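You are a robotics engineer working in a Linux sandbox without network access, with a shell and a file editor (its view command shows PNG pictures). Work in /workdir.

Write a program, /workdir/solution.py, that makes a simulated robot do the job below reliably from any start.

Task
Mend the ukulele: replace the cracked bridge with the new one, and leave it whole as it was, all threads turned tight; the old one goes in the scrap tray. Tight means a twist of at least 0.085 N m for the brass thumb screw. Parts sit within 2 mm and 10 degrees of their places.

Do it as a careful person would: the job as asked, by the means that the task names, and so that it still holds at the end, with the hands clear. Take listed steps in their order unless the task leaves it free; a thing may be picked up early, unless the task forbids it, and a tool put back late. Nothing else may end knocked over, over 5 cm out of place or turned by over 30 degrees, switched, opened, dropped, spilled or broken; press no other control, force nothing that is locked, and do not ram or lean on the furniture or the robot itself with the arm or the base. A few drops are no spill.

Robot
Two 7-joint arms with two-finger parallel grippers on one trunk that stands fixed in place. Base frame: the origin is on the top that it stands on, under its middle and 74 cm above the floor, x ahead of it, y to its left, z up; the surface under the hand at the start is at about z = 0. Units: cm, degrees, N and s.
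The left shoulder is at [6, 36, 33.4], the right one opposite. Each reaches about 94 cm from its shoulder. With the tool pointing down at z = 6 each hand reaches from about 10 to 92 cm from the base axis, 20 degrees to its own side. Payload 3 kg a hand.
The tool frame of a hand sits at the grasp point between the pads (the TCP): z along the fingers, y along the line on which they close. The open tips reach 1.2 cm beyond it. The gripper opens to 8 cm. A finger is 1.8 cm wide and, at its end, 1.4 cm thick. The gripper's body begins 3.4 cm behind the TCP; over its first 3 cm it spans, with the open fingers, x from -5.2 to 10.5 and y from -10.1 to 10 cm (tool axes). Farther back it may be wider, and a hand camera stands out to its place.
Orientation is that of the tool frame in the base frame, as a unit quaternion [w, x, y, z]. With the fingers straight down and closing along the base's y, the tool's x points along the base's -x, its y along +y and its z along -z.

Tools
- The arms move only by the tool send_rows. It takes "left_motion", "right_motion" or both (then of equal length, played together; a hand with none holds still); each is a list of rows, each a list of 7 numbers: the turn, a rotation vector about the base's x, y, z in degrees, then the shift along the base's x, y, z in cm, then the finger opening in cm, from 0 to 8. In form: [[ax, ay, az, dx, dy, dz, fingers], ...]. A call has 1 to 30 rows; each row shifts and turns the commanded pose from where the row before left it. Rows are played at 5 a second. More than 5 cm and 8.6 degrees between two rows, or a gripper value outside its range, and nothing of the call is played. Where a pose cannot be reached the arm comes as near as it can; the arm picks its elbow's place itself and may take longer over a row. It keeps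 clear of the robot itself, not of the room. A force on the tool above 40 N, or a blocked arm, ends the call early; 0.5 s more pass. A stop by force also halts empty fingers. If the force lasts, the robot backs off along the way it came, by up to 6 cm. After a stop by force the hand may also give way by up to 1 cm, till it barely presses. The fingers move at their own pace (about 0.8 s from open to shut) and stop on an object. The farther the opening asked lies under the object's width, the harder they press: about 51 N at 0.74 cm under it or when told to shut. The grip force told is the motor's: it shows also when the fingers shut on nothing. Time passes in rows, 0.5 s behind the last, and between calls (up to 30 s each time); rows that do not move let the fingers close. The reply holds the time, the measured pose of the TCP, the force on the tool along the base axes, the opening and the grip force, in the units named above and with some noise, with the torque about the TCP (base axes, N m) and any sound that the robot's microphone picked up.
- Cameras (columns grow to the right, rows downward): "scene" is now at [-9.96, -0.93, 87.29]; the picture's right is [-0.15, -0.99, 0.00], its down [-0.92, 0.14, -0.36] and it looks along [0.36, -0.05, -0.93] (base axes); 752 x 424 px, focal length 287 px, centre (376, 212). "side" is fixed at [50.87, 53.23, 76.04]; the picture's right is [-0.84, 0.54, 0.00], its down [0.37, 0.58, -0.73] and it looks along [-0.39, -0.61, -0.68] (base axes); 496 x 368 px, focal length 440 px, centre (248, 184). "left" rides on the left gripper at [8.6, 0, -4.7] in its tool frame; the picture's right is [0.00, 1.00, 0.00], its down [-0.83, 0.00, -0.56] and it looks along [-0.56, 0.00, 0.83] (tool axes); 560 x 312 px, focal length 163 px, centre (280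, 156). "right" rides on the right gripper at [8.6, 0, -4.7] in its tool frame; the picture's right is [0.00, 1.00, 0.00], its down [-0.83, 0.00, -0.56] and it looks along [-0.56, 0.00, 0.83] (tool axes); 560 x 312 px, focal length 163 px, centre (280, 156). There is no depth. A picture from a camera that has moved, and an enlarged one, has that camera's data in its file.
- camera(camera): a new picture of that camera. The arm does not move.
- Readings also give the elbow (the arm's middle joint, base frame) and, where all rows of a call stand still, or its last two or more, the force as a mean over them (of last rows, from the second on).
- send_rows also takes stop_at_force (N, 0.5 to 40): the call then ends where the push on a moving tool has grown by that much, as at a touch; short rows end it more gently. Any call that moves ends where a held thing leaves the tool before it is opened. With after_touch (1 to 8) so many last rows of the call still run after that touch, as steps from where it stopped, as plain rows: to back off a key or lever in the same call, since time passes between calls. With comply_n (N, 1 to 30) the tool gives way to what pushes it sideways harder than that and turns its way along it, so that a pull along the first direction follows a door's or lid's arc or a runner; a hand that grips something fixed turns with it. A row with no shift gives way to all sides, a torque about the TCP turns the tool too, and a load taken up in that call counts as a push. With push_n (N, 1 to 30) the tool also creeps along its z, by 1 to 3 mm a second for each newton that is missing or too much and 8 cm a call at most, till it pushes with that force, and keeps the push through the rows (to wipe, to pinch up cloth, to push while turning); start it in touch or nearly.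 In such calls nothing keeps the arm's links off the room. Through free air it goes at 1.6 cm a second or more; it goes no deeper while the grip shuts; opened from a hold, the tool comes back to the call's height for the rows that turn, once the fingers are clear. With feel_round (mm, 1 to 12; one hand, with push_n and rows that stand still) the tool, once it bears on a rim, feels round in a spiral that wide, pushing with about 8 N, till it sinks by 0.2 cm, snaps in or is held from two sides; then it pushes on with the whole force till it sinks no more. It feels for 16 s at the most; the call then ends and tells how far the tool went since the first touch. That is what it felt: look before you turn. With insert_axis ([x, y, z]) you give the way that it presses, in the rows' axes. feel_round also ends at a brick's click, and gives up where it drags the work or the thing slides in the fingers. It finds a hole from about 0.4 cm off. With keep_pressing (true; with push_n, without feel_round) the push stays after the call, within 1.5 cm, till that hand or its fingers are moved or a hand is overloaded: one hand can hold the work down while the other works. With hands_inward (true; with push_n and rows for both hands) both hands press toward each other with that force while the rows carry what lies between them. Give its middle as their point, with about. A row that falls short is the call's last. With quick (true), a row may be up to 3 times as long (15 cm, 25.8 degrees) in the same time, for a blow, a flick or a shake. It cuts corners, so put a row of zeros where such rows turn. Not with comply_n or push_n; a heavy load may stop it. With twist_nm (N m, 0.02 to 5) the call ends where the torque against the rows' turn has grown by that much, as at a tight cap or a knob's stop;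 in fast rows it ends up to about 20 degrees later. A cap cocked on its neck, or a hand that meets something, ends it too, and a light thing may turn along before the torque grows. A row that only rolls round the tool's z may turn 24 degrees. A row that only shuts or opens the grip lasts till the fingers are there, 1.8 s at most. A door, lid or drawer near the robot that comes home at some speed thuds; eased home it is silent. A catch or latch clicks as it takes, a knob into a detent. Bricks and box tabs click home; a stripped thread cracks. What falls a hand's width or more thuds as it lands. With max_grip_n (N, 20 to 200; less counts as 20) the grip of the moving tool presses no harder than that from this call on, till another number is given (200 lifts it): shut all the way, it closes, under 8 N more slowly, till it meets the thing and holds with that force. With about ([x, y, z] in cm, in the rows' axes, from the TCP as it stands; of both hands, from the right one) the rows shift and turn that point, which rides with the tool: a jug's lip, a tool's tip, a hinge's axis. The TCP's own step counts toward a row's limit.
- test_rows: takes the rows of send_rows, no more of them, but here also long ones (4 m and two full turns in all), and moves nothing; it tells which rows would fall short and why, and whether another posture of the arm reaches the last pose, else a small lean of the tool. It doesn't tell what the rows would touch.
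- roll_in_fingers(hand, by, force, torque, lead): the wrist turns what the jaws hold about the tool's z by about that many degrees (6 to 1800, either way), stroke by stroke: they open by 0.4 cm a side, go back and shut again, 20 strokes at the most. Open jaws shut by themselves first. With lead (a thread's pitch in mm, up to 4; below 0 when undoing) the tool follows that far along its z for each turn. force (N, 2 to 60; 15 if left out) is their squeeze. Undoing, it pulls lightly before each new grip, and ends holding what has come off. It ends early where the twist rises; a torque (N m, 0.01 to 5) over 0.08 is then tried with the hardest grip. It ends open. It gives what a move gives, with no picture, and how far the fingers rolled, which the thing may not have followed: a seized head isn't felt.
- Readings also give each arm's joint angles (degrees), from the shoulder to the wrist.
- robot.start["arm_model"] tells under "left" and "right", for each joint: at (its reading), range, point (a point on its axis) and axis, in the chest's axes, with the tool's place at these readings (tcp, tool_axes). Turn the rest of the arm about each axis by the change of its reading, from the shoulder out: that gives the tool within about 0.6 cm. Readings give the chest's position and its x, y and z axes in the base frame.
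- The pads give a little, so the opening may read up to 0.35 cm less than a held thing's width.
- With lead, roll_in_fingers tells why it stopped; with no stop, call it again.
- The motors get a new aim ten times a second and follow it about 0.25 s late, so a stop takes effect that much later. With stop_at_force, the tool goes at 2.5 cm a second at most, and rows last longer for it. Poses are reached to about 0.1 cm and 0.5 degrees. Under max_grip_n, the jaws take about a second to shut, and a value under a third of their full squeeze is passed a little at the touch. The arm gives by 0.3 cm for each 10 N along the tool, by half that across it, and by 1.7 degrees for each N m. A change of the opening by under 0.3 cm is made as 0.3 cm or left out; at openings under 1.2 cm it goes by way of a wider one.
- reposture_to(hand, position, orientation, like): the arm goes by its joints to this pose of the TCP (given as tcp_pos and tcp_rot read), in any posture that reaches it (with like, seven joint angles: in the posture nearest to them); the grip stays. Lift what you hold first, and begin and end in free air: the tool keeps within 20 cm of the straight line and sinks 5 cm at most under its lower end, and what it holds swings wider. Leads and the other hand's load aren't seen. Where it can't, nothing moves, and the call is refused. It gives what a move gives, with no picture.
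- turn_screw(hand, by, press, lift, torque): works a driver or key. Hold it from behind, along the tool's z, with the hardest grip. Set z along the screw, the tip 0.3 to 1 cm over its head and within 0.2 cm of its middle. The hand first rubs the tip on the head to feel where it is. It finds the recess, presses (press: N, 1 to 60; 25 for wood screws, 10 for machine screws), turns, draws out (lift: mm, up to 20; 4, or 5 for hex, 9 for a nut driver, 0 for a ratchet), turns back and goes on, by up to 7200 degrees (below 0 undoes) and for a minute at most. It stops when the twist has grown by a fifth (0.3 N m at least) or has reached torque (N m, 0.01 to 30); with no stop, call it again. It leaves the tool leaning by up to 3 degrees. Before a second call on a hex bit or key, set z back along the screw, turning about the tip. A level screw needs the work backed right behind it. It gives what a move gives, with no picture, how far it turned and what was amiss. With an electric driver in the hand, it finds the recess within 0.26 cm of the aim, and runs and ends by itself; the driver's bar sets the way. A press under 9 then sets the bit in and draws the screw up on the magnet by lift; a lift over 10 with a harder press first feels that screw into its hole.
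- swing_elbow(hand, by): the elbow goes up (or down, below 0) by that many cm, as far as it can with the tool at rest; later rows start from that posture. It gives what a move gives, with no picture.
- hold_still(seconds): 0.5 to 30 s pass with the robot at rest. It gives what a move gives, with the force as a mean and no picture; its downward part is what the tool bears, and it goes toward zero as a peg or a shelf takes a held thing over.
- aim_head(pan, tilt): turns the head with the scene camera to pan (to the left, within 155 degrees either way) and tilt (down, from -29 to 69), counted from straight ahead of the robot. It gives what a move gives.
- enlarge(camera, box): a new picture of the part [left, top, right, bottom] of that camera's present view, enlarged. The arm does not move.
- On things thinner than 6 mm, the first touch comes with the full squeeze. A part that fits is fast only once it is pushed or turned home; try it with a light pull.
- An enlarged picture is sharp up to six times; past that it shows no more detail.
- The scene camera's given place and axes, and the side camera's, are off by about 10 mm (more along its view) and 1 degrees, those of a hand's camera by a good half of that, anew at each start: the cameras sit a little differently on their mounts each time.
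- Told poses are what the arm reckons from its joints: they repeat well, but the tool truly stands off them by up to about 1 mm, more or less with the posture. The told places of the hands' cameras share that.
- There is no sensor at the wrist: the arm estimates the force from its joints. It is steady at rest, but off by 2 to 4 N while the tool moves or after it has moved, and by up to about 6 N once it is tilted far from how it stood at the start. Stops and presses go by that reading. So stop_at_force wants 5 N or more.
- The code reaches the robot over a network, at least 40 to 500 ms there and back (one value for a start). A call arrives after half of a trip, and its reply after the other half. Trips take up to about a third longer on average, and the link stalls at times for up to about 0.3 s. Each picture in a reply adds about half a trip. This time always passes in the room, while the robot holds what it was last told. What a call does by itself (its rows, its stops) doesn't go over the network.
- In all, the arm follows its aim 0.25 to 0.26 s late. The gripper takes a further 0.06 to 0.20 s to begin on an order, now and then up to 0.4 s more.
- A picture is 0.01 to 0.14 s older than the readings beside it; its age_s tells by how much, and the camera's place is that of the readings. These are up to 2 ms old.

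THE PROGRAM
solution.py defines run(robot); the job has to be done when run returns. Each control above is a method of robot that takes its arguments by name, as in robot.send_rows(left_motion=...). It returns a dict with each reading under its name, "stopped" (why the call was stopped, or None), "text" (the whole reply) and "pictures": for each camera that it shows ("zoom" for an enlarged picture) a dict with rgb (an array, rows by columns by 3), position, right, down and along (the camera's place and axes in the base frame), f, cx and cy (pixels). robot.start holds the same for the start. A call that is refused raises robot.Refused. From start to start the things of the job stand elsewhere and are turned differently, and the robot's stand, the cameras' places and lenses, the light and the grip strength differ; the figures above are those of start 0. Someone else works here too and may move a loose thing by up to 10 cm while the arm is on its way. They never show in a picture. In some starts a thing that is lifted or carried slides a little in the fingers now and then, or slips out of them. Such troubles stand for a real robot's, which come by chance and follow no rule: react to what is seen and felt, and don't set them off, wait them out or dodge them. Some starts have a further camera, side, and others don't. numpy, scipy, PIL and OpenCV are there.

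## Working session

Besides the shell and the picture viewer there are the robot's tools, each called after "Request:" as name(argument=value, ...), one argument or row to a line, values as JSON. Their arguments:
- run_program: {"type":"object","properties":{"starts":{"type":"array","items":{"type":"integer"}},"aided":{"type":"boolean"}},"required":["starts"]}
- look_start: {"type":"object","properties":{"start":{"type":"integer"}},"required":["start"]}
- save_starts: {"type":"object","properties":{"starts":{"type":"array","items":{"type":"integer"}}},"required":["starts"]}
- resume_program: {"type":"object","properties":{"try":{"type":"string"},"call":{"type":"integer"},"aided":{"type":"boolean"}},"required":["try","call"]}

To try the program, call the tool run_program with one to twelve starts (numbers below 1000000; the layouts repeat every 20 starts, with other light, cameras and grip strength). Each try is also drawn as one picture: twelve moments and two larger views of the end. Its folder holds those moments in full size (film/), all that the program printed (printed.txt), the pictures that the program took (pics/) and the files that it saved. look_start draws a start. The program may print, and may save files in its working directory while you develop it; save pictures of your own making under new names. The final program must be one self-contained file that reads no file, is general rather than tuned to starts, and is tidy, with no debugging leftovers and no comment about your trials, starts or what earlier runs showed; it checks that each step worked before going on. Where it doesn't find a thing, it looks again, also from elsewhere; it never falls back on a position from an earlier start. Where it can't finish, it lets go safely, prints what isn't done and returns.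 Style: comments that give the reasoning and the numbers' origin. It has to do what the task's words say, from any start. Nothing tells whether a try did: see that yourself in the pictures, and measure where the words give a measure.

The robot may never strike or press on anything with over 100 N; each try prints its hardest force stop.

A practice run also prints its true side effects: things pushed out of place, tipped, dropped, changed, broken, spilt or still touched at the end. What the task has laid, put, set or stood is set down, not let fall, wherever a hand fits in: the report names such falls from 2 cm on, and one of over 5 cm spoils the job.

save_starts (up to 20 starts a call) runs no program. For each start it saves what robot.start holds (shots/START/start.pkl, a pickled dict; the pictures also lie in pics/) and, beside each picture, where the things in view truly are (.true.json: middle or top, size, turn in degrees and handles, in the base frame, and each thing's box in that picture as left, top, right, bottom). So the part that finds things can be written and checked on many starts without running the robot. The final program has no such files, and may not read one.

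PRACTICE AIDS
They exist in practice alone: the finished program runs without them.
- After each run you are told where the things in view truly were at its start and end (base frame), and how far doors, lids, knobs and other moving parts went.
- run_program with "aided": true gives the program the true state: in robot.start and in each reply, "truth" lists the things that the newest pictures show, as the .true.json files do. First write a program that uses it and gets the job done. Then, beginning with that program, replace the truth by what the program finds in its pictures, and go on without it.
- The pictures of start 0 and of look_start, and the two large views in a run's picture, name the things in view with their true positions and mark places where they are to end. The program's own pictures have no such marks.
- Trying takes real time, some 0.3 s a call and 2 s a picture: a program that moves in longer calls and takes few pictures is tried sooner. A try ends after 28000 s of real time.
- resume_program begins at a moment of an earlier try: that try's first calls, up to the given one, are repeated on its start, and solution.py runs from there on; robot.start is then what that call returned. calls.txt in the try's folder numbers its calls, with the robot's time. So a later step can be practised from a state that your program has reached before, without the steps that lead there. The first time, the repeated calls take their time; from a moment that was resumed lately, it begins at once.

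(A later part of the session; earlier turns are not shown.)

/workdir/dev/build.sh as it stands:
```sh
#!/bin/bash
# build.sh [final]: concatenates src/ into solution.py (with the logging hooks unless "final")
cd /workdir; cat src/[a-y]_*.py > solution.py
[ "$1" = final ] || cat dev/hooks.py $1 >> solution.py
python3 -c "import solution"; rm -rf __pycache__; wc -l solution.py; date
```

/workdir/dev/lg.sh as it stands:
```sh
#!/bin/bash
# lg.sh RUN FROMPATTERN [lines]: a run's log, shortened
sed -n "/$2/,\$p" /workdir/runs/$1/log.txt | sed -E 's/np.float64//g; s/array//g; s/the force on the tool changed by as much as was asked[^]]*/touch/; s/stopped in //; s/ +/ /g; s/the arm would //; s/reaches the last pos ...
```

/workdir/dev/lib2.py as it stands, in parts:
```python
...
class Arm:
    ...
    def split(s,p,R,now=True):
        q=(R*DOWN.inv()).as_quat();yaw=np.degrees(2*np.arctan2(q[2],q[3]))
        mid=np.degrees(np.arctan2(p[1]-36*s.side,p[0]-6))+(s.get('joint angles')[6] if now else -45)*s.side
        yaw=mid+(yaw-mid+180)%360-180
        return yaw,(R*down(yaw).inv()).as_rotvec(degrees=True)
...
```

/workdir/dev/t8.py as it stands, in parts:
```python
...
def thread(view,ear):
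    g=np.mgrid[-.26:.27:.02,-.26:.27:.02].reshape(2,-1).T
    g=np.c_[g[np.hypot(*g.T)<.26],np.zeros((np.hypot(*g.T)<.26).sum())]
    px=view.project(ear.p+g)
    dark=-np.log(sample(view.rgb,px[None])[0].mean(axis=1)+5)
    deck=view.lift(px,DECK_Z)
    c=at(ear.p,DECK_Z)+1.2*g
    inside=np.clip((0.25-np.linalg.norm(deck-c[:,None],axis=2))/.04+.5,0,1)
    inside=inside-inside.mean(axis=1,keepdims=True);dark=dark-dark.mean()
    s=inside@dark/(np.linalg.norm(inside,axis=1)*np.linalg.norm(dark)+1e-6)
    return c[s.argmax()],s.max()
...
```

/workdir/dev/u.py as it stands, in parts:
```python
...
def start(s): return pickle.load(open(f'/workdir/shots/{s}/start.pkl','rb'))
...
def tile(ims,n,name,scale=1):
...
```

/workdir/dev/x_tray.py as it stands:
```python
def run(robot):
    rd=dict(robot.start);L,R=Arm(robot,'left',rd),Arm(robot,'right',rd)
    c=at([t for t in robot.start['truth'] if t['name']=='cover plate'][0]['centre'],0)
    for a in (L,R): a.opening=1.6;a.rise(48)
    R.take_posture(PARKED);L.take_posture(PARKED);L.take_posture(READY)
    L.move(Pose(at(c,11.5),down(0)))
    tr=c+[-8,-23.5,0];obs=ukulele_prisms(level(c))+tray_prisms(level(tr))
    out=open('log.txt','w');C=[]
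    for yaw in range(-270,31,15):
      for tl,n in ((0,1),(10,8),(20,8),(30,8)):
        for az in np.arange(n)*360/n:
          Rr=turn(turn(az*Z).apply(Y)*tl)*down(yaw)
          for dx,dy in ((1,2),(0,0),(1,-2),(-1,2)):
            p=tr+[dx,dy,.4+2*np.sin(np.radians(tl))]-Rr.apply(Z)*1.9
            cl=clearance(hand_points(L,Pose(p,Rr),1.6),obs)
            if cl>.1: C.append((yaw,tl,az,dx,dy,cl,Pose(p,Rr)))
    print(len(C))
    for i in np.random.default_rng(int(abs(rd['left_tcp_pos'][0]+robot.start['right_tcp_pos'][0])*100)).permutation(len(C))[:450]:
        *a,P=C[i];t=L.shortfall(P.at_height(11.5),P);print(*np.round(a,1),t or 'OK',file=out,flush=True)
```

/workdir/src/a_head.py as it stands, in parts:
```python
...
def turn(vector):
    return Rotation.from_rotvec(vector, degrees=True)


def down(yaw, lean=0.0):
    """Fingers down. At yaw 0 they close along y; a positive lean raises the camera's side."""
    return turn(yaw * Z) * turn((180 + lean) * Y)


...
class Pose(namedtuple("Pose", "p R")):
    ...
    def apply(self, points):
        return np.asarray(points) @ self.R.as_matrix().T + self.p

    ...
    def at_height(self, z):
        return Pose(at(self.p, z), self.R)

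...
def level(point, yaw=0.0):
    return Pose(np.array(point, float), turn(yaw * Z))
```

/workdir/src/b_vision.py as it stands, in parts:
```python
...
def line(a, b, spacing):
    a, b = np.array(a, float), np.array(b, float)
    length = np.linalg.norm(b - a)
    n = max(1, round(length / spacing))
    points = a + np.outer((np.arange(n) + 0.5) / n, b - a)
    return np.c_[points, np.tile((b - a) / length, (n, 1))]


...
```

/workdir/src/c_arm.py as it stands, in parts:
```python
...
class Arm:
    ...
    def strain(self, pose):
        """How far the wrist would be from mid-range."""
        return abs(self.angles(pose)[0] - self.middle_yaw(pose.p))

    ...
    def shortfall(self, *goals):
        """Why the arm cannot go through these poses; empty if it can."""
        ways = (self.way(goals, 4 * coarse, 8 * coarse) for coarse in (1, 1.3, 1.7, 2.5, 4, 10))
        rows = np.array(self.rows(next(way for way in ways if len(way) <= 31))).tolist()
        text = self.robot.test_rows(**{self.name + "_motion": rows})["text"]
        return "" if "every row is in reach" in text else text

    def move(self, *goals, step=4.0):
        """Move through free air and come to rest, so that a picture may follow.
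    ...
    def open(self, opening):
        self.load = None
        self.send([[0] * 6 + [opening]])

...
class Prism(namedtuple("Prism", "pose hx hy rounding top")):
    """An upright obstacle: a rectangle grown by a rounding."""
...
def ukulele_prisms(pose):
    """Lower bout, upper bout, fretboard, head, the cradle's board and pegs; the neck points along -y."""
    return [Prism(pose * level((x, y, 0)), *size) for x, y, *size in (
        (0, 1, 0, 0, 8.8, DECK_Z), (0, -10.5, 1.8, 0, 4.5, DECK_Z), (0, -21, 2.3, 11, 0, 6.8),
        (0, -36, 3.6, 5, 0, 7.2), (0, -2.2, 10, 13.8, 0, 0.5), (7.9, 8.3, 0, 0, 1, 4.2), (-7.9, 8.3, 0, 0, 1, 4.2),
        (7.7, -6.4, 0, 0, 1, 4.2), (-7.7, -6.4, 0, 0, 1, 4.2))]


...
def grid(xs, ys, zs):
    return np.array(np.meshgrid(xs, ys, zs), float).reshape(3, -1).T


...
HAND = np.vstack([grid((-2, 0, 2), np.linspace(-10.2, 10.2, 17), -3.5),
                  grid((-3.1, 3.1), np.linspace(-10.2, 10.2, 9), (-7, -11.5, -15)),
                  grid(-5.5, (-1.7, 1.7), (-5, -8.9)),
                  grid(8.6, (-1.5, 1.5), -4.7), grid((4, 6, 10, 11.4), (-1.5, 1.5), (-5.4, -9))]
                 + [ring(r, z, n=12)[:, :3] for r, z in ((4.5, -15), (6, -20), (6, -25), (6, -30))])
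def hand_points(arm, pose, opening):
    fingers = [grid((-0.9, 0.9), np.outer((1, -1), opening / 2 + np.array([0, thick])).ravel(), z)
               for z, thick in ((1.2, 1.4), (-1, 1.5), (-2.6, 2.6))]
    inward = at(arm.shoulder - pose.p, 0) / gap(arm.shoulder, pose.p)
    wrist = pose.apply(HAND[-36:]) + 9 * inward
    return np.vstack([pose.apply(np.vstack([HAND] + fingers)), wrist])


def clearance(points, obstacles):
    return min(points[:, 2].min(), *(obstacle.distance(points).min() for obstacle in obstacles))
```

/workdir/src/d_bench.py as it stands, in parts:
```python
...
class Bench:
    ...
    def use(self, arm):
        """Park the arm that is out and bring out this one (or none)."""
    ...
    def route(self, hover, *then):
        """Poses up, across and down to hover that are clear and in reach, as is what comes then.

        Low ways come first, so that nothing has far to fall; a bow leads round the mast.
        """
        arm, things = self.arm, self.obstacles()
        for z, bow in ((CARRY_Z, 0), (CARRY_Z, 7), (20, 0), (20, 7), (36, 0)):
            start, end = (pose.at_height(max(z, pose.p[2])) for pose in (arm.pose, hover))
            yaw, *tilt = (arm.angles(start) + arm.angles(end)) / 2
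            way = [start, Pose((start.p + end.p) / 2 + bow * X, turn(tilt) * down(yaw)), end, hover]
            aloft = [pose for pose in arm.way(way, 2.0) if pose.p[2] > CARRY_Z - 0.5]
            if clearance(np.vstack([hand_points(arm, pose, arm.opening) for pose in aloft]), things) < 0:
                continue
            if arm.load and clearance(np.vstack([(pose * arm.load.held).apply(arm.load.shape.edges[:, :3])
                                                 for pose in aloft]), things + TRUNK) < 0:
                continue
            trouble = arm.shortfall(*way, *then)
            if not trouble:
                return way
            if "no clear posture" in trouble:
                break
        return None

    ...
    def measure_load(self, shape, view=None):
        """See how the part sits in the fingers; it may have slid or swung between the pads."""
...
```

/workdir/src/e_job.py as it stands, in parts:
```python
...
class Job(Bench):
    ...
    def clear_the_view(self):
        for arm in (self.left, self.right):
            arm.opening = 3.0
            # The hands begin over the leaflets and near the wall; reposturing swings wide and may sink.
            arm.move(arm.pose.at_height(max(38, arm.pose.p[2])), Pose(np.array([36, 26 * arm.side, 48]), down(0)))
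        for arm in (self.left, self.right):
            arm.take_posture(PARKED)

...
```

View /workdir/pics/t.png

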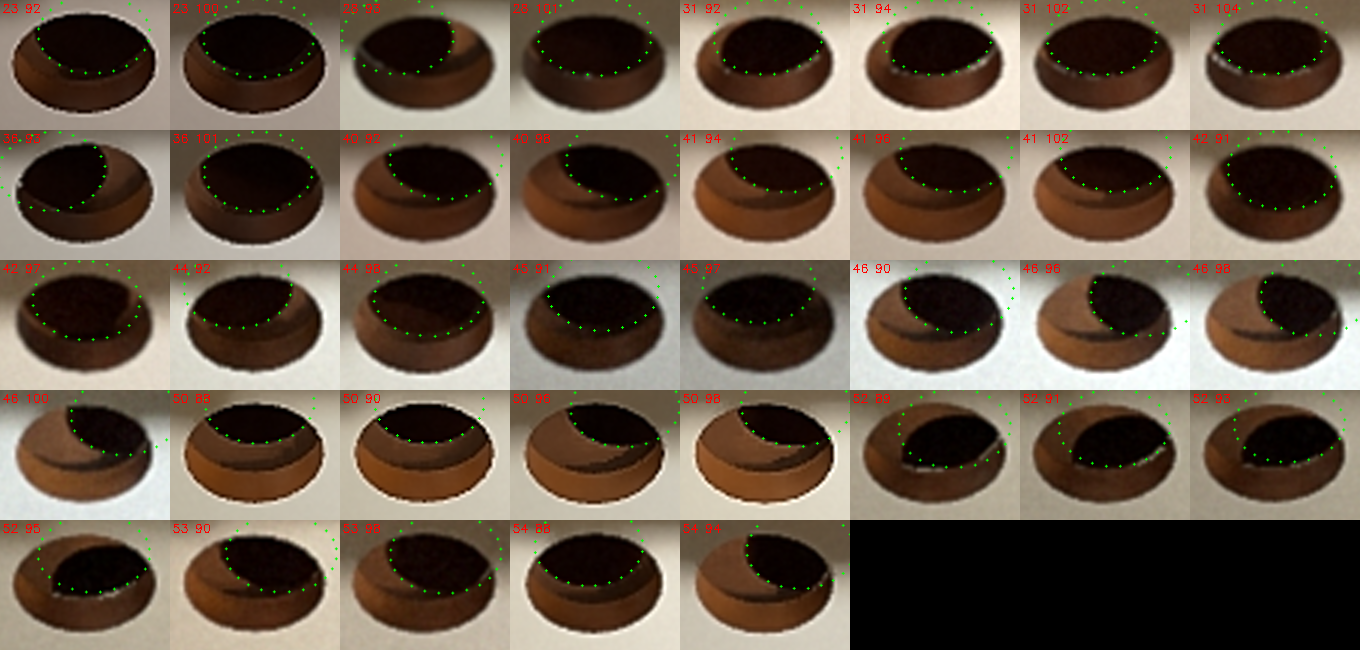

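```bash
cd /workdir/dev; sed -i 's|    inside=inside-inside.mean|    inside=inside*np.clip((0.3-np.linalg.norm(deck-at(ear.p,DECK_Z),axis=1))/.04+.5,0,1)\n    inside=inside-inside.mean|' t8.py; python3 t8.py | grep -E "31|52|42|28"; ./lg.sh 018_start52 "STEP put the cover plate on" 60 | grep -v line_up
```

```text
017_start28 93 [0.12 0.1 ] 0.94 MISS
017_start28 101 [0.   0.17] 0.93 MISS
017_start31 92 [-0.07  0.14] 0.97 MISS
017_start31 94 [-0.07  0.14] 0.95 MISS
017_start31 102 [0.   0.07] 0.96 MISS
017_start31 104 [0.   0.07] 0.95 MISS
018_start42 91 [-0.02  0.07] 0.95 [-0.08 -0.06]
018_start42 97 [0.05 0.12] 0.88 [-0.08  0.01]
018_start52 89 [-0.12  0.22] 0.97 MISS
018_start52 91 [-0.12  0.22] 0.97 MISS
018_start52 93 [-0.12  0.22] 0.97 MISS
018_start52 95 [-0.12  0.22] 0.96 MISS
582#213 #### STEP put the cover plate on
582#213 == pick cover plate cpu97
587#215 approach (0, 'right', ([11. , 20.09, 7.3 ]), ([118., 0., 0., 0.]), [55, 31, 29, 123, -28, 32, -14])
587#216 m082_PLATE r 1.5 ly [10.96 20.06 0.8 ] y-62.1 t0.0 s0.98 ([11.0, 20.1, 1.1], -152.0, 0)
590#218 m083_PLATE r 0.4 ly [10.98 20.04 0.8 ] y-62.2 t0.0 s0.96 ([11.0, 20.1, 1.1], -152.0, 0)
594#220 shut (([10.99, 20. , 2.27]), 2.11, 37.7)
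598#222 approach (0, 'right', ([26.85, 3.05, 9.37]), ([180., 0., -0., -0.]), [15, 15, 42, 147, -27, 24, -99])
598#223 m084_PLATE r 1.0 free [26.84 3.1 7.92] y0.0 t3.9 s0.91 ([26.9, 3.0, 8.2], -90.0, 4)
598#223 measure_load (([-0.01, -0.05, 1.45]), ([-0.41, 3.74, 0.19]))
606#226 ! send_rows ['row 12 (right hand): touch] [27.07, 2.96, 7.76] [0.5, -0.5, 0.1] 2.11
606#226 set_down ((0.02), '[26.96 3.02 6.32] y0.0 t0.1')
609#229 m085_PLATE r 0.6 free [26.93 2.8 6.31] y0.4 t0.3 s0.98 ([27.0, 2.8, 6.6], -89.0, 0)
609#229 #### STEP start the neck screw
609#229 == pick thumb screw cpu98
614#231 approach (0, 'right', ([21. , 19.54, 8.04]), ([90., -0., 0., 0.]), [49, 31, 25, 121, -24, 33, 1])
614#232 m086_HEAD r 1.5 ly [20.98 19.54 1.6 ] y-10.1 t0.0 s0.91 ([21.0, 19.6, 1.6], 108.0, 0)
617#234 m087_HEAD r 0.4 ly [20.95 19.53 1.6 ] y-4.2 t0.0 s0.86 ([21.0, 19.6, 1.6], 108.0, 0)
621#236 shut (([21.01, 19.56, 3.09]), 1.25, 28.5)
627#239 approach (0, 'right', ([26.97, -4.44, 10.15]), ([90., -0., 0., 0.]), [26, 2, 30, 160, -3, 19, -32])
628#241 m088_SCREW r 1.0 free [26.96 -4.53 8.13] y0.0 t1.0 s0.88 ([27.0, -4.5, 8.1], 110.0, 1)
628#241 measure_load (([0.12, 0. , 1.49]), ([-0.18, 0.46, 5.94]))
628#242 m089_EAR_HOLE r 0.5 ly [27.03 -4.53 6.3 ] y-179.9 t0.0 s0.79
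637#247 ! send_rows ['row 6 (right hand): touch] [27.07, -4.37, 8.73] [0.2, -0.5, 0.0] 1.25
637#247 set_down ((0.42), '[27.07 -4.48 7.24] y-5.9 t0.1')
638#249 m090_SCREW r 1.0 free [26.99 -4.61 8.1 ] y-5.9 t0.5 s0.87 ([27.0, -4.6, 8.0], 110.0, 1)
638#249 measure_load (([0.23, 0.01, 1.41]), ([-0.18, 0.46, 5.98]))
638#250 m091_EAR_HOLE r 0.5 ly [27.01 -4.51 6.3 ] y-179.3 t0.0 s0.76
646#255 ! send_rows ['row 3 (right hand): touch] [26.98, -4.19, 8.91] [1.5, -1.2, -1.8] 1.25
646#255 set_down ((0.68), '[26.98 -4.41 7.5 ] y-6.0 t0.1')
648#257 m092_SCREW r 1.0 free [27.02 -4.62 8.03] y-6.0 t0.9 s0.88 ([27.1, -4.6, 8.0], 109.0, 1)
648#257 measure_load (([ 0.04, -0.01, 1.52]), ([-0.45, 1.06, 5.98]))
648#258 m093_EAR_HOLE r 0.5 ly [27.03 -4.51 6.3 ] y-176.2 t0.0 s0.81
656#263 ! send_rows ['row 7 (right hand): touch] [27.07, -4.43, 8.73] [1.4, -0.5, -0.2] 1.25
656#263 set_down ((0.39), '[27.09 -4.44 7.21] y-6.3 t0.2')
658#265 m094_SCREW r 1.0 free [27.08 -4.61 8.08] y-6.3 t0.1 s0.91 ([27.1, -4.6, 8.0], 109.0, 0)
658#265 measure_load (([ 0.09, -0.02, 1.58]), ([-0.34, 1.11, 5.98]))
658#266 m095_EAR_HOLE r 0.5 ly [27.03 -4.52 6.3 ] y-179.6 t0.0 s0.84
665#269 ! send_rows ['row 9 (right hand): touch] [26.92, -4.44, 8.71] [2.7, -0.1, 2.2] 1.25
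665#269 set_down ((0.31), '[26.95 -4.5 7.13] y-6.3 t0.1')
666#271 m096_SCREW r 1.0 free [27.05 -4.58 8.1 ] y-6.3 t0.1 s0.89 ([27.1, -4.6, 8.1], 109.0, 0)
666#271 measure_load (([ 0.08, -0.01, 1.51]), ([-0.3 , 1.08, 5.97]))
666#272 m097_EAR_HOLE r 0.5 ly [27.03 -4.51 6.3 ] y-179.7 t0.0 s0.78
675#277 ! send_rows ['row 9 (right hand): touch] [26.95, -4.32, 8.58] [2.3, -0.3, 0.5] 1.25
675#277 set_down ((0.24), '[26.96 -4.37 7.06] y-6.3 t0.1')
677#279 m098_SCREW r 1.0 free [27.06 -4.6 8.12] y-6.3 t0.6 s0.89 ([27.1, -4.6, 8.0], 109.0, 1)
677#279 measure_load (([0.02, 0.01, 1.53]), ([-0.36, 0.55, 5.98]))
677#280 m099_EAR_HOLE r 0.5 ly [26.98 -4.4 6.3 ] y-179.8 t0.0 s0.78
686#285 ! send_rows ['row 10 (right hand): touch] [26.96, -4.44, 8.32] [-1.1, -2.4, 2.0] 1.25
686#285 set_down ((-0.03), '[26.95 -4.45 6.79] y-6.3 t0.1')
691#289 m100_HEAD r 0.8 lev [26.94 -4.43 6.83] y-0.0 t0.0 s0.82 ([27.0, -4.4, 6.7], 36.0, 0)
691#289 screw_height 0.529
746#299 m101_HEAD r 0.8 lev [26.84 -4.48 6.52] y-0.0 t0.0 s0.82 ([27.0, -4.5, 6.4], 54.0, 0)
746#299 screw_height 0.219
```

View /workdir/pics/t.png

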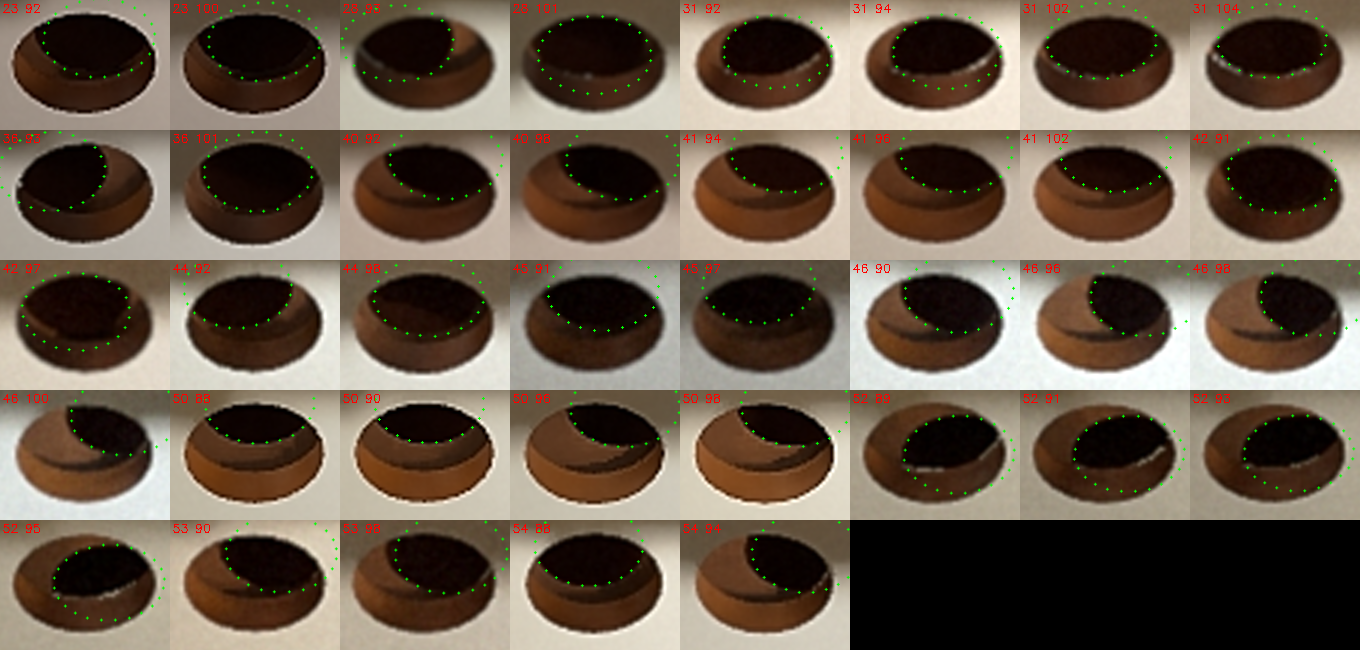

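```bash
cd /workdir/dev
cat > x1.py <<'E'

def run(robot):
    j=Job(robot);j.clear_the_view();j.use(j.right);arm=j.right
    arm.move(Pose(np.array([24,0,14.]),down(100)))
    rng=np.random.default_rng(int(abs(robot.start['left_tcp_pos'][0])*100))
    t0=_time.time();f=open('reach.txt','a')
    for n in range(700):
        while True:
            p=np.array([rng.uniform(-4,14),rng.uniform(9,23),2.4])
            if np.hypot(*p[:2])>12.3: break
        yaw=rng.uniform(0,200);lean=rng.choice([0,15,-15,30,-30,45]);side=rng.choice([0,0,10,-10])
        g=Pose(p,down(yaw,lean)*turn(side*X))
        w=g.apply(-21*Z)
        if w[0]<p[0]-3: continue
        t=arm.shortfall(Pose(np.array([20,14,14.]),g.R),g.at_height(11.5),g)
        print(*p.round(1),round(yaw),lean,side,'|',t[22:170].replace('\n',' '),file=f,flush=True)
E
./build.sh dev/x1.py
```

```text
1348 solution.py
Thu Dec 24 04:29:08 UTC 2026
```

Request:
run_program(
  starts=[0,1],
  aided=true,
)

```text
start 0: the program ran to its end; ended at 86 s after 461 calls; force stops 0; side effects: none; picture: runs/019_start0/film.png
truly, at the start (base frame, cm): new bridge middle [32.1, 17.3, 0.8], turned -45.0 degrees; cover plate middle [22.0, -2.0, 6.6], turned -90.0 degrees; brass thumb screw middle [22.0, 5.3, 6.2], turned -90.0 degrees; brass thumb screw middle [22.0, -9.3, 6.2], turned -90.0 degrees; scrap tray top [14.0, -25.5, 0.4], turned 90.0 degrees; resonator leaflet middle [50.5, -17.6, 13.3], turned -95.0 degrees; duster middle [43.9, -64.2, 2.5], its own corners [[45.2, -54.6, 0.1], [40.9, -63.3, 0.1], [43.8, -70.8, 0.1], [42.8, -60.4, 4.2]], 16% lying open; polish bottle middle [27.5, -53.5, 4.1], turned -90.0 degrees; pickup leaflet middle [52.9, 50.0, 13.3], turned -90.0 degrees;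 black screw coil middle [32.5, 39.0, 0.6], turned -90.0 degrees
truly, at the end (base frame, cm): new bridge middle [32.1, 17.3, 0.8], turned -45.0 degrees; cover plate middle [22.0, -2.0, 6.6], turned -90.0 degrees; brass thumb screw middle [22.0, 5.3, 6.2], turned -90.0 degrees; brass thumb screw middle [22.0, -9.3, 6.2], turned -90.0 degrees; cracked bridge middle [22.0, -2.0, 5.8], turned -90.0 degrees; scrap tray top [14.0, -25.5, 0.4], turned 90.0 degrees; resonator ukulele middle [22.0, -17.7, 3.9], turned -90.0 degrees; scrap tray middle [14.0, -25.5, 1.1], turned -90.0 degrees; resonator leaflet middle [50.5, -17.6, 13.3], turned -95.0 degrees; black screw coil middle [32.5, 39.0, 0.6], turned -90.0 degrees

start 1: the program ran to its end; ended at 142 s after 459 calls; force stops 0; side effects: none; picture: runs/019_start1/film.png
truly, at the start (base frame, cm): new bridge middle [42.0, 22.9, 0.8], turned -127.0 degrees; cover plate middle [32.0, -2.0, 6.6], turned -90.0 degrees; brass thumb screw middle [32.0, 5.3, 6.2], turned -90.0 degrees; brass thumb screw middle [32.0, -9.3, 6.2], turned -90.0 degrees; cracked bridge middle [32.0, -2.0, 5.8], turned -90.0 degrees; scrap tray top [24.0, -25.5, 0.4], turned 90.0 degrees; resonator leaflet middle [60.8, -18.1, 13.3], turned -88.0 degrees; polish bottle middle [37.5, -53.5, 4.1], turned -90.0 degrees; resonator ukulele middle [32.0, -17.7, 3.9], turned -90.0 degrees; black screw coil middle [42.5, 39.0, 0.6], turned -90.0 degrees; duster middle [53.9, -64.2, 2.5], its own corners [[55.2, -54.6, 0.1], [50.9, -63.3, 0.1], [53.8, -70.8, 0.1], [52.8, -60.4, 4.2]], 16% lying open; oil vial middle [31.0, -54.5, 3.0], turned -90.0 degrees; pickup leaflet middle [62.9, 50.0, 13.3], turned -90.0 degrees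; scrap tray middle [24.0, -25.5, 1.1], turned -90.0 degrees
truly, at the end (base frame, cm): new bridge middle [42.0, 22.9, 0.8], turned -127.0 degrees; cover plate middle [32.0, -2.0, 6.6], turned -90.0 degrees; brass thumb screw middle [32.0, 5.3, 6.2], turned -90.0 degrees; brass thumb screw middle [32.0, -9.3, 6.2], turned -90.0 degrees; cracked bridge middle [32.0, -2.0, 5.8], turned -90.0 degrees; scrap tray top [24.0, -25.5, 0.4], turned 90.0 degrees; resonator ukulele middle [32.0, -17.7, 3.9], turned -90.0 degrees; scrap tray middle [24.0, -25.5, 1.1], turned -90.0 degrees; resonator leaflet middle [60.8, -18.1, 13.3], turned -88.0 degrees
```

```bash
cd /workdir/dev; cat > t9.py <<'E'
from v import *
import re,collections
R=[]
for f in glob.glob('/workdir/runs/019*/reach.txt'):
    for l in open(f):
        a,t=l.split('|');x,y,z,yaw,lean,side=map(float,a.split())
        g=Pose(np.array([x,y,z]),down(yaw,lean)*turn(side*X));m=re.search(r'\(row \d+: ([^;]*)',t)
        R.append((g,yaw,lean,m.group(1) if m else 'ok',t))
print(collections.Counter((r[3],'no clear' in r[4]) for r in R))
hand = np.vstack([-12 * Z, grid((-2, 2), (-10, 10), -6), (10.5, 0, -7)])
ims=[]
def canvas(): 
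    im=np.full((620,680,3),255,np.uint8)
    for k in range(-10,31,5): cv2.line(im,(int((k+10)*17),0),(int((k+10)*17),620),(220,220,220));cv2.putText(im,str(k),(int((k+10)*17),12),0,.4,(0,0,0))
    for k in range(-5,36,5): cv2.line(im,(0,int((k+5)*15)),(680,int((k+5)*15)),(220,220,220));cv2.putText(im,str(k),(0,int((k+5)*15)),0,.4,(0,0,0))
    return im
a,b=canvas(),canvas()
for g,yaw,lean,why,t in R:
    col=(0,170,0) if why=='ok' else (255,0,0) if 'body' in why else (0,0,255) if 'other' in why else (200,150,0)
    spare=(np.linalg.norm((g.apply(hand)-(6,36,0))[:,:2],axis=1)-(16,11,11,11,11,12)).min()
    md=np.linalg.norm(g.apply(HAND[:-36])[:,:2],axis=1).min()
    w=g.apply(-21*Z)
    if spare>1 and md>8: cv2.circle(a,(int((w[0]+10)*17),int((w[1]+5)*15)),3,col,-1)
    if w[0]>6: cv2.circle(b,(int((spare+10)*17),int((md+5)*15)),3,col,-1)
tile([a,b],2,'t')
E
python3 t9.py
```

```text
Counter({('ok', False): 371, ("the arm would meet the robot's body", True): 324, ('the arm would meet the other arm', True): 133, ("the arm would meet the robot's body", False): 56, ('the arm would meet the other arm', False): 24})
```

View /workdir/pics/t.png

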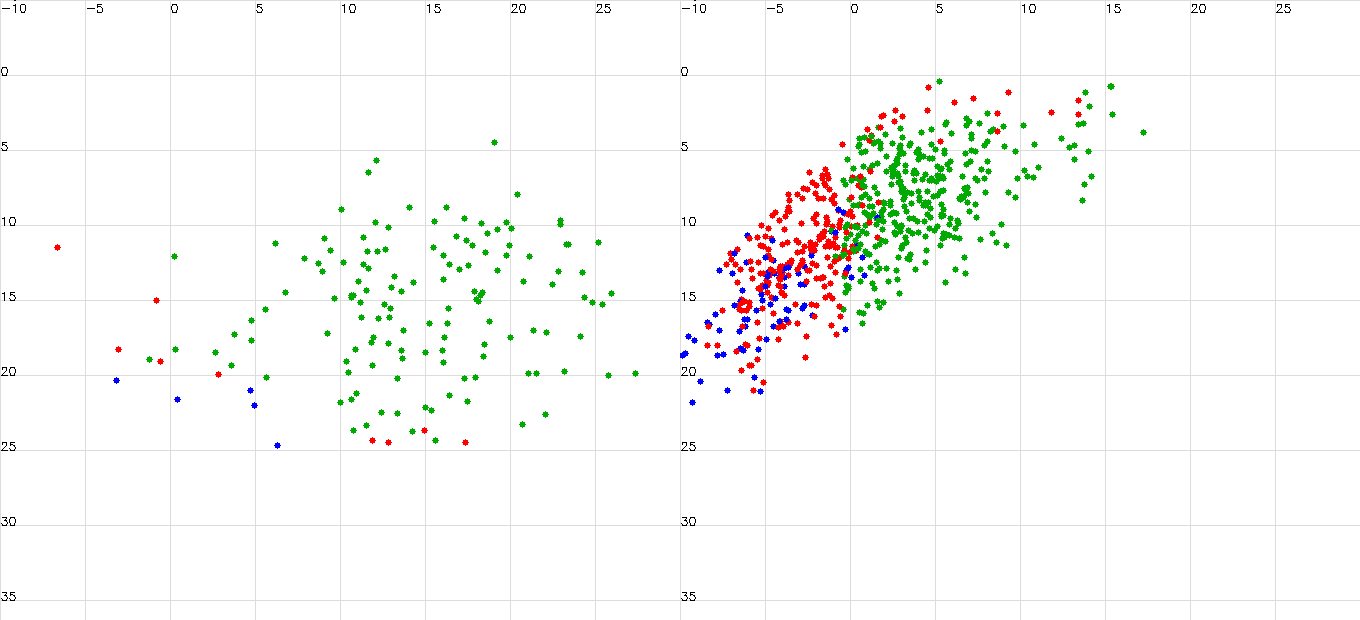

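```bash
cd /workdir/dev; cat > t10.py <<'E'
from v import *
class A: shoulder=np.array([6,-36,33.4]);side=-1;middle_yaw=Arm.middle_yaw;angles=Arm.angles;strain=Arm.strain
arm=A()
hand = np.vstack([-12 * Z,-21*Z, grid((-2, 2), (-10, 10), -6), (10.5, 0, -7)])
def spare(g):
    return min((np.linalg.norm((g.apply(hand)-(6,36,0))[:,:2],axis=1)-(16,16,11,11,11,11,12)).min(),np.linalg.norm(g.apply(HAND[:-36])[:,:2],axis=1).min()-4,g.apply(-21*Z)[0]-1)
things=ukulele_prisms(level((22,-2,6.3)))+[Prism(level((16,16.5,0)),1.6,3.5,0,2.6)]
def grips(leans,offs,sides,ends=False):
    return [Pose(np.array([o,0,1.5+abs(l)/80+abs(s)/30]),down(y,l)*turn(s*X)) for l in leans for o in offs for s in sides for y in ((0,180,90,270) if ends and not o else (0,180))]
for name,G in (('lean',grips((0,15,-15,30,-30,45),(0,),(0,))),('lean+off',grips((0,15,-15,30,-30,45),(0,2.2,-2.2),(0,))),('+ends',grips((0,15,-15,30,-30,45),(0,2.2,-2.2),(0,),True)),('+side',grips((0,15,-15,30,-30,45),(0,2.2,-2.2),(0,8,-8)))):
    print(name)
    for y in (22.5,21,19,16,13):
        row=[]
        for yaw in (-150,-120,-105,-90,-75,-60,-45,-30,0):
            s=''
            for x in range(-5,12,2):
                ok=sorted(((spare(level((x,y,.8),yaw)*g),i) for i,g in enumerate(G)),reverse=True)
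                best=next((m for m,i in ok if m<0 or (arm.strain(level((x,y,.8),yaw)*G[i])<150 and clearance(hand_points(arm,level((x,y,.8),yaw)*G[i],3.5),things)>.3)),-1)
                s+='.' if best<0 else str(min(9,int(best)))
            row.append(s)
        print(f'{y:4}',' '.join(row))
E
python3 t10.py
```

```text
lean
22.5 ......... .....0000 ....01332 ...023334 ..1233331 ....01301 .......01 ........1 .........
  21 ......... .....1112 ....02343 ...023455 ..1244445 .00012322 .......12 ........2 .........
  19 ...0..... ....1122. ....1223. ...01234. ..113444. .12112344 0..001124 .......03 .........
  16 .01010000 ....11131 ....0123. ...01134. ..012344. .0022344. 0.1001234 .0.012223 00......0
  13 0012232.. ..0022331 ...001232 ...01223. ...112332 ..002122. ...000012 ......012 ....02222
lean+off
22.5 ......... .....0211 ....02334 ...023454 .02344345 000123326 ......126 .......13 .........
  21 ......... ....01223 ....12344 ...023455 .01244445 022123342 ...010256 .......24 ........0
  19 ...00.... ....12223 ....12333 ...023455 ..1234445 012222344 000012344 ......235 ........1
  16 001211111 ...122233 ...022233 ...02134. ..0224445 .02233444 011111234 00.012233 100....00
  13 01222333. .00123341 ...012232 ...012244 ...123455 ..0122333 ..0001112 ......012 ...122222
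+ends
22.5 ....01301 .....0211 ....02334 ...023454 .02344345 000123326 ......126 .....0013 ....13334
  21 .00012322 ....01223 ....12344 ...023455 .01244445 022123342 ...010256 .....1124 ....13455
  19 .12112344 ....12223 ....12333 ...023455 ..1234445 012222344 000012344 ....11235 ...012341
  16 001223441 .0.122233 .00022233 00.021340 110224445 .02233444 011112234 00.012233 100011340
  13 01222333. .00123342 ...012234 ...012244 ..0123455 001223333 ..1234412 ..0022332 ...122232
+side
22.5 ......... ...012232 ..0123334 ..0233455 132344456 001223336 ....00146 .......24 .........
  21 .00...... ..0112323 ..0123344 ..0234555 122344555 122223443 000011256 ......035 ........0
  19 01201.0.0 .00222234 ..0123444 ..0234456 022334545 112223454 011123345 0..0.0245 0......01
  16 212212122 .12222233 .01222234 ..0222456 012234445 022333445 111112344 000012234 100000101
  13 112223332 022223455 .01112334 ..0112356 .01223455 ..1233334 000111223 .0..00123 ..0123333
```

```bash
cd /workdir; dev/lg.sh 015_start31 "pick new bridge" 24; tail -4 runs/015_start31/calls.txt | cut -c1-300; cat runs/015_start31/printed.txt | tail -5 | cut -c1-300; grep -h -o "stopped in row [0-9]* ([a-z]* hand): [a-zA-Z ,]*" runs/01[4-8]*/log.txt | sed -E 's/.*hand\): //' | sort | uniq -c
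```

```text
486#202 == pick new bridge cpu112
503#206 approach (None, 'right', ([31.98, -2.71, 44.26]), ([52., -0., 0., -0.]), [49, -25, 2, 128, 1, 77, -1])
518#213 approach (10, 'left', ([41.36, 18.14, 6.86]), ([-50., -9., -8., -0.]), [53, 13, -15, 154, 73, 6, -84])
518#214 m088_BRIDGE r 1.5 ly [42.1 17.14 0. ] y44.7 t0.0 s0.57 ([42.0, 17.2, 0.8], 131.0, 0)
520#216 m089_BRIDGE r 0.4 ly [42.17 17.11 0. ] y47.6 t0.0 s0.53 ([42.0, 17.2, 0.8], 131.0, 0)
524#218 shut (([42.16, 17.18, 1.97]), 3.6, 28.7)
525#220 ! send_rows ['row 4 (left hand): the held thing left the tool; the commanded pose is now the measured one'] [41.7, 16.73, 11.58] [-0.1, 0.0, -1.6] 1.22
217 522.3 s send_rows
218 523.8 s send_rows
219 523.9 s test_rows
220 525.4 s send_rows
Stopped: Dropped(). Not done: seat the new bridge; put the cover plate on; start the neck screw; start the tail screw; tighten the tail screw; tighten the neck screw
    189 the force on the tool changed by as much as was asked
      1 the force on the tool passed its limit at 
      1 the held thing left the tool
     37 the torque grew by the amount asked
```

```bash
cd /workdir; for r in runs/018*; do echo "${r##*/} $(grep -B2 'STEP seat the new' $r/log.txt | head -2 | sed -E 's/.*pose now ..//; s/ +/ /g' | tr '\n' ' ') | $(grep -B2 'STEP start the neck' $r/log.txt | head -2 | sed -E 's/.*set_down//; s/.*free//; s/np.float64//; s/ +/ /g' | tr '\n' ' ')"; done
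```

```text
018_start40 ] [14.78, -22.93, 2.85] [-0.1, 1.6, 0.5] 0.42 486#199 m078_BRIDGE r 2 ly [ 15.34 -23.32 0.4 ] y45.8 t0.0 s0.82 ([15.3, -23.3, 1.2], -44.0, 0)  |  ((-0.02), '[21.92 -2. 6.28] y0.5 t0.3')  [21.95 -2.01 6.27] y0.5 t0.2 s0.96 ([22.0, -2.0, 6.6], -90.0, 0) 
018_start41 ] [22.85, -25.26, 2.4] [-0.9, -1.0, 1.5] 0.42 501#196 m077_BRIDGE r 2 ly [ 22.95 -25.38 0.4 ] y31.6 t0.0 s0.75 ([23.0, -25.4, 1.2], -59.0, 0)  |  ((0.01), '[31.96 -1.79 6.31] y0.1 t0.1')  [31.94 -1.8 6.29] y-0.2 t0.1 s0.97 ([32.0, -1.8, 6.6], -89.0, 0) 
018_start42 ] [22.81, -25.55, 2.42] [2.0, -1.0, 0.8] 0.42 520#192 m077_BRIDGE r 2 ly [ 22.98 -25.7 0.4 ] y21.7 t0.0 s0.67 ([23.0, -25.7, 1.2], -69.0, 0)  |  ((0.0), '[31.88 -1.95 6.3 ] y0.2 t0.1')  [31.83 -1.97 6.29] y0.4 t0.2 s0.98 ([31.9, -2.0, 6.6], -89.0, 0) 
018_start44 486#190 m076_TRAY r 1.5 ly [ 23.99 -25.65 0. ] y0.1 t0.0 s0.76 ([24.0, -25.5, 1.1], -90.0, 0) 498#195 m077_BRIDGE r 2 ly [ 23.1 -25.52 0.4 ] y32.5 t0.0 s0.75 ([23.1, -25.5, 1.2], -59.0, 0)  |  ((0.04), '[31.8 -2.02 6.34] y0.3 t0.1')  [31.74 -2.03 6.29] y0.0 t0.2 s0.96 ([31.8, -2.0, 6.6], -90.0, 0) 
018_start45 ] [14.42, -23.04, 2.93] [0.5, -0.2, 2.5] 0.41 465#194 m076_BRIDGE r 2 ly [ 15.1 -23.74 0.4 ] y44.9 t0.0 s0.81 ([15.2, -23.6, 1.2], -46.0, 0)  |  ((-0.01), '[21.86 -2.12 6.29] y0.4 t0.1')  [21.87 -2.14 6.3 ] y0.4 t0.1 s0.97 ([21.9, -2.1, 6.6], -90.0, 0) 
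018_start46 '] [13.51, -22.85, 3.18] [0.9, -1.4, 2.2] 0.41 533#188 m075_BRIDGE r 2 ly [ 13.9 -23.44 0.4 ] y80.7 t0.0 s0.75 ([13.9, -23.4, 1.2], -9.0, 0)  |  ((-0.0), '[22.09 -1.78 6.3 ] y0.5 t0.3')  [22.21 -1.8 6.31] y0.1 t0.3 s0.96 ([22.2, -1.9, 6.6], -90.0, 0) 
018_start47 ] [13.42, -22.86, 2.8] [-0.3, 0.3, 1.8] 0.41 488#189 m075_BRIDGE r 2 ly [ 13.82 -23.57 0.4 ] y80.6 t0.0 s0.73 ([13.8, -23.5, 1.2], -10.0, 0)  | 
018_start49 '] [17.89, -23.39, 2.91] [0.4, 0.4, 1.2] 0.39 551#183 m074_BRIDGE r 2 ly [ 18.11 -23.43 0.4 ] y36.3 t0.0 s0.76 ([18.1, -23.4, 1.2], -53.0, 0)  | 
018_start50 ] [12.62, -22.74, 2.83] [1.0, 1.0, 0.2] 0.41 484#182 m074_BRIDGE r 2 ly [ 13.07 -23.48 0.4 ] y80.9 t0.0 s0.72 ([13.0, -23.3, 1.2], -9.0, 0)  |  ((0.02), '[22.02 -2.11 6.32] y0.1 t0.3')  [22.14 -2.04 6.28] y-0.4 t0.3 s0.98 ([22.0, -1.9, 6.6], -90.0, 0) 
018_start52 '] [17.86, -18.45, 2.88] [1.6, -0.3, 2.4] 0.38 535#189 m075_BRIDGE r 2 ly [ 17.98 -18.54 0.4 ] y38.8 t0.0 s0.68 ([18.0, -18.5, 1.2], -52.0, 0)  |  ((0.02), '[26.96 3.02 6.32] y0.0 t0.1')  [26.93 2.8 6.31] y0.4 t0.3 s0.98 ([27.0, 2.8, 6.6], -89.0, 0) 
018_start53 ] [17.67, -18.26, 2.71] [-0.9, 0.1, 2.7] 0.4 498#187 m075_BRIDGE r 2 ly [ 17.95 -18.22 0.4 ] y38.8 t0.0 s0.72 ([18.0, -18.2, 1.2], -51.0, 0)  |  ((-0.04), '[27.12 2.96 6.26] y0.1 t0.1')  [27.14 2.97 6.29] y0.2 t0.2 s0.97 ([27.1, 3.0, 6.6], -90.0, 0) 
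018_start54 ] [14.76, -22.87, 2.91] [0.3, 0.7, 2.1] 0.4 557#185 m074_BRIDGE r 2 ly [ 15.33 -23.32 0.4 ] y46.4 t0.0 s0.78 ([15.3, -23.3, 1.2], -43.0, 0)  |  ((0.01), '[22.02 -1.81 6.31] y0.1 t0.2')  [22.02 -1.82 6.28] y-0.6 t0.1 s0.97 ([22.0, -1.9, 6.6], -90.0, 0) 
```

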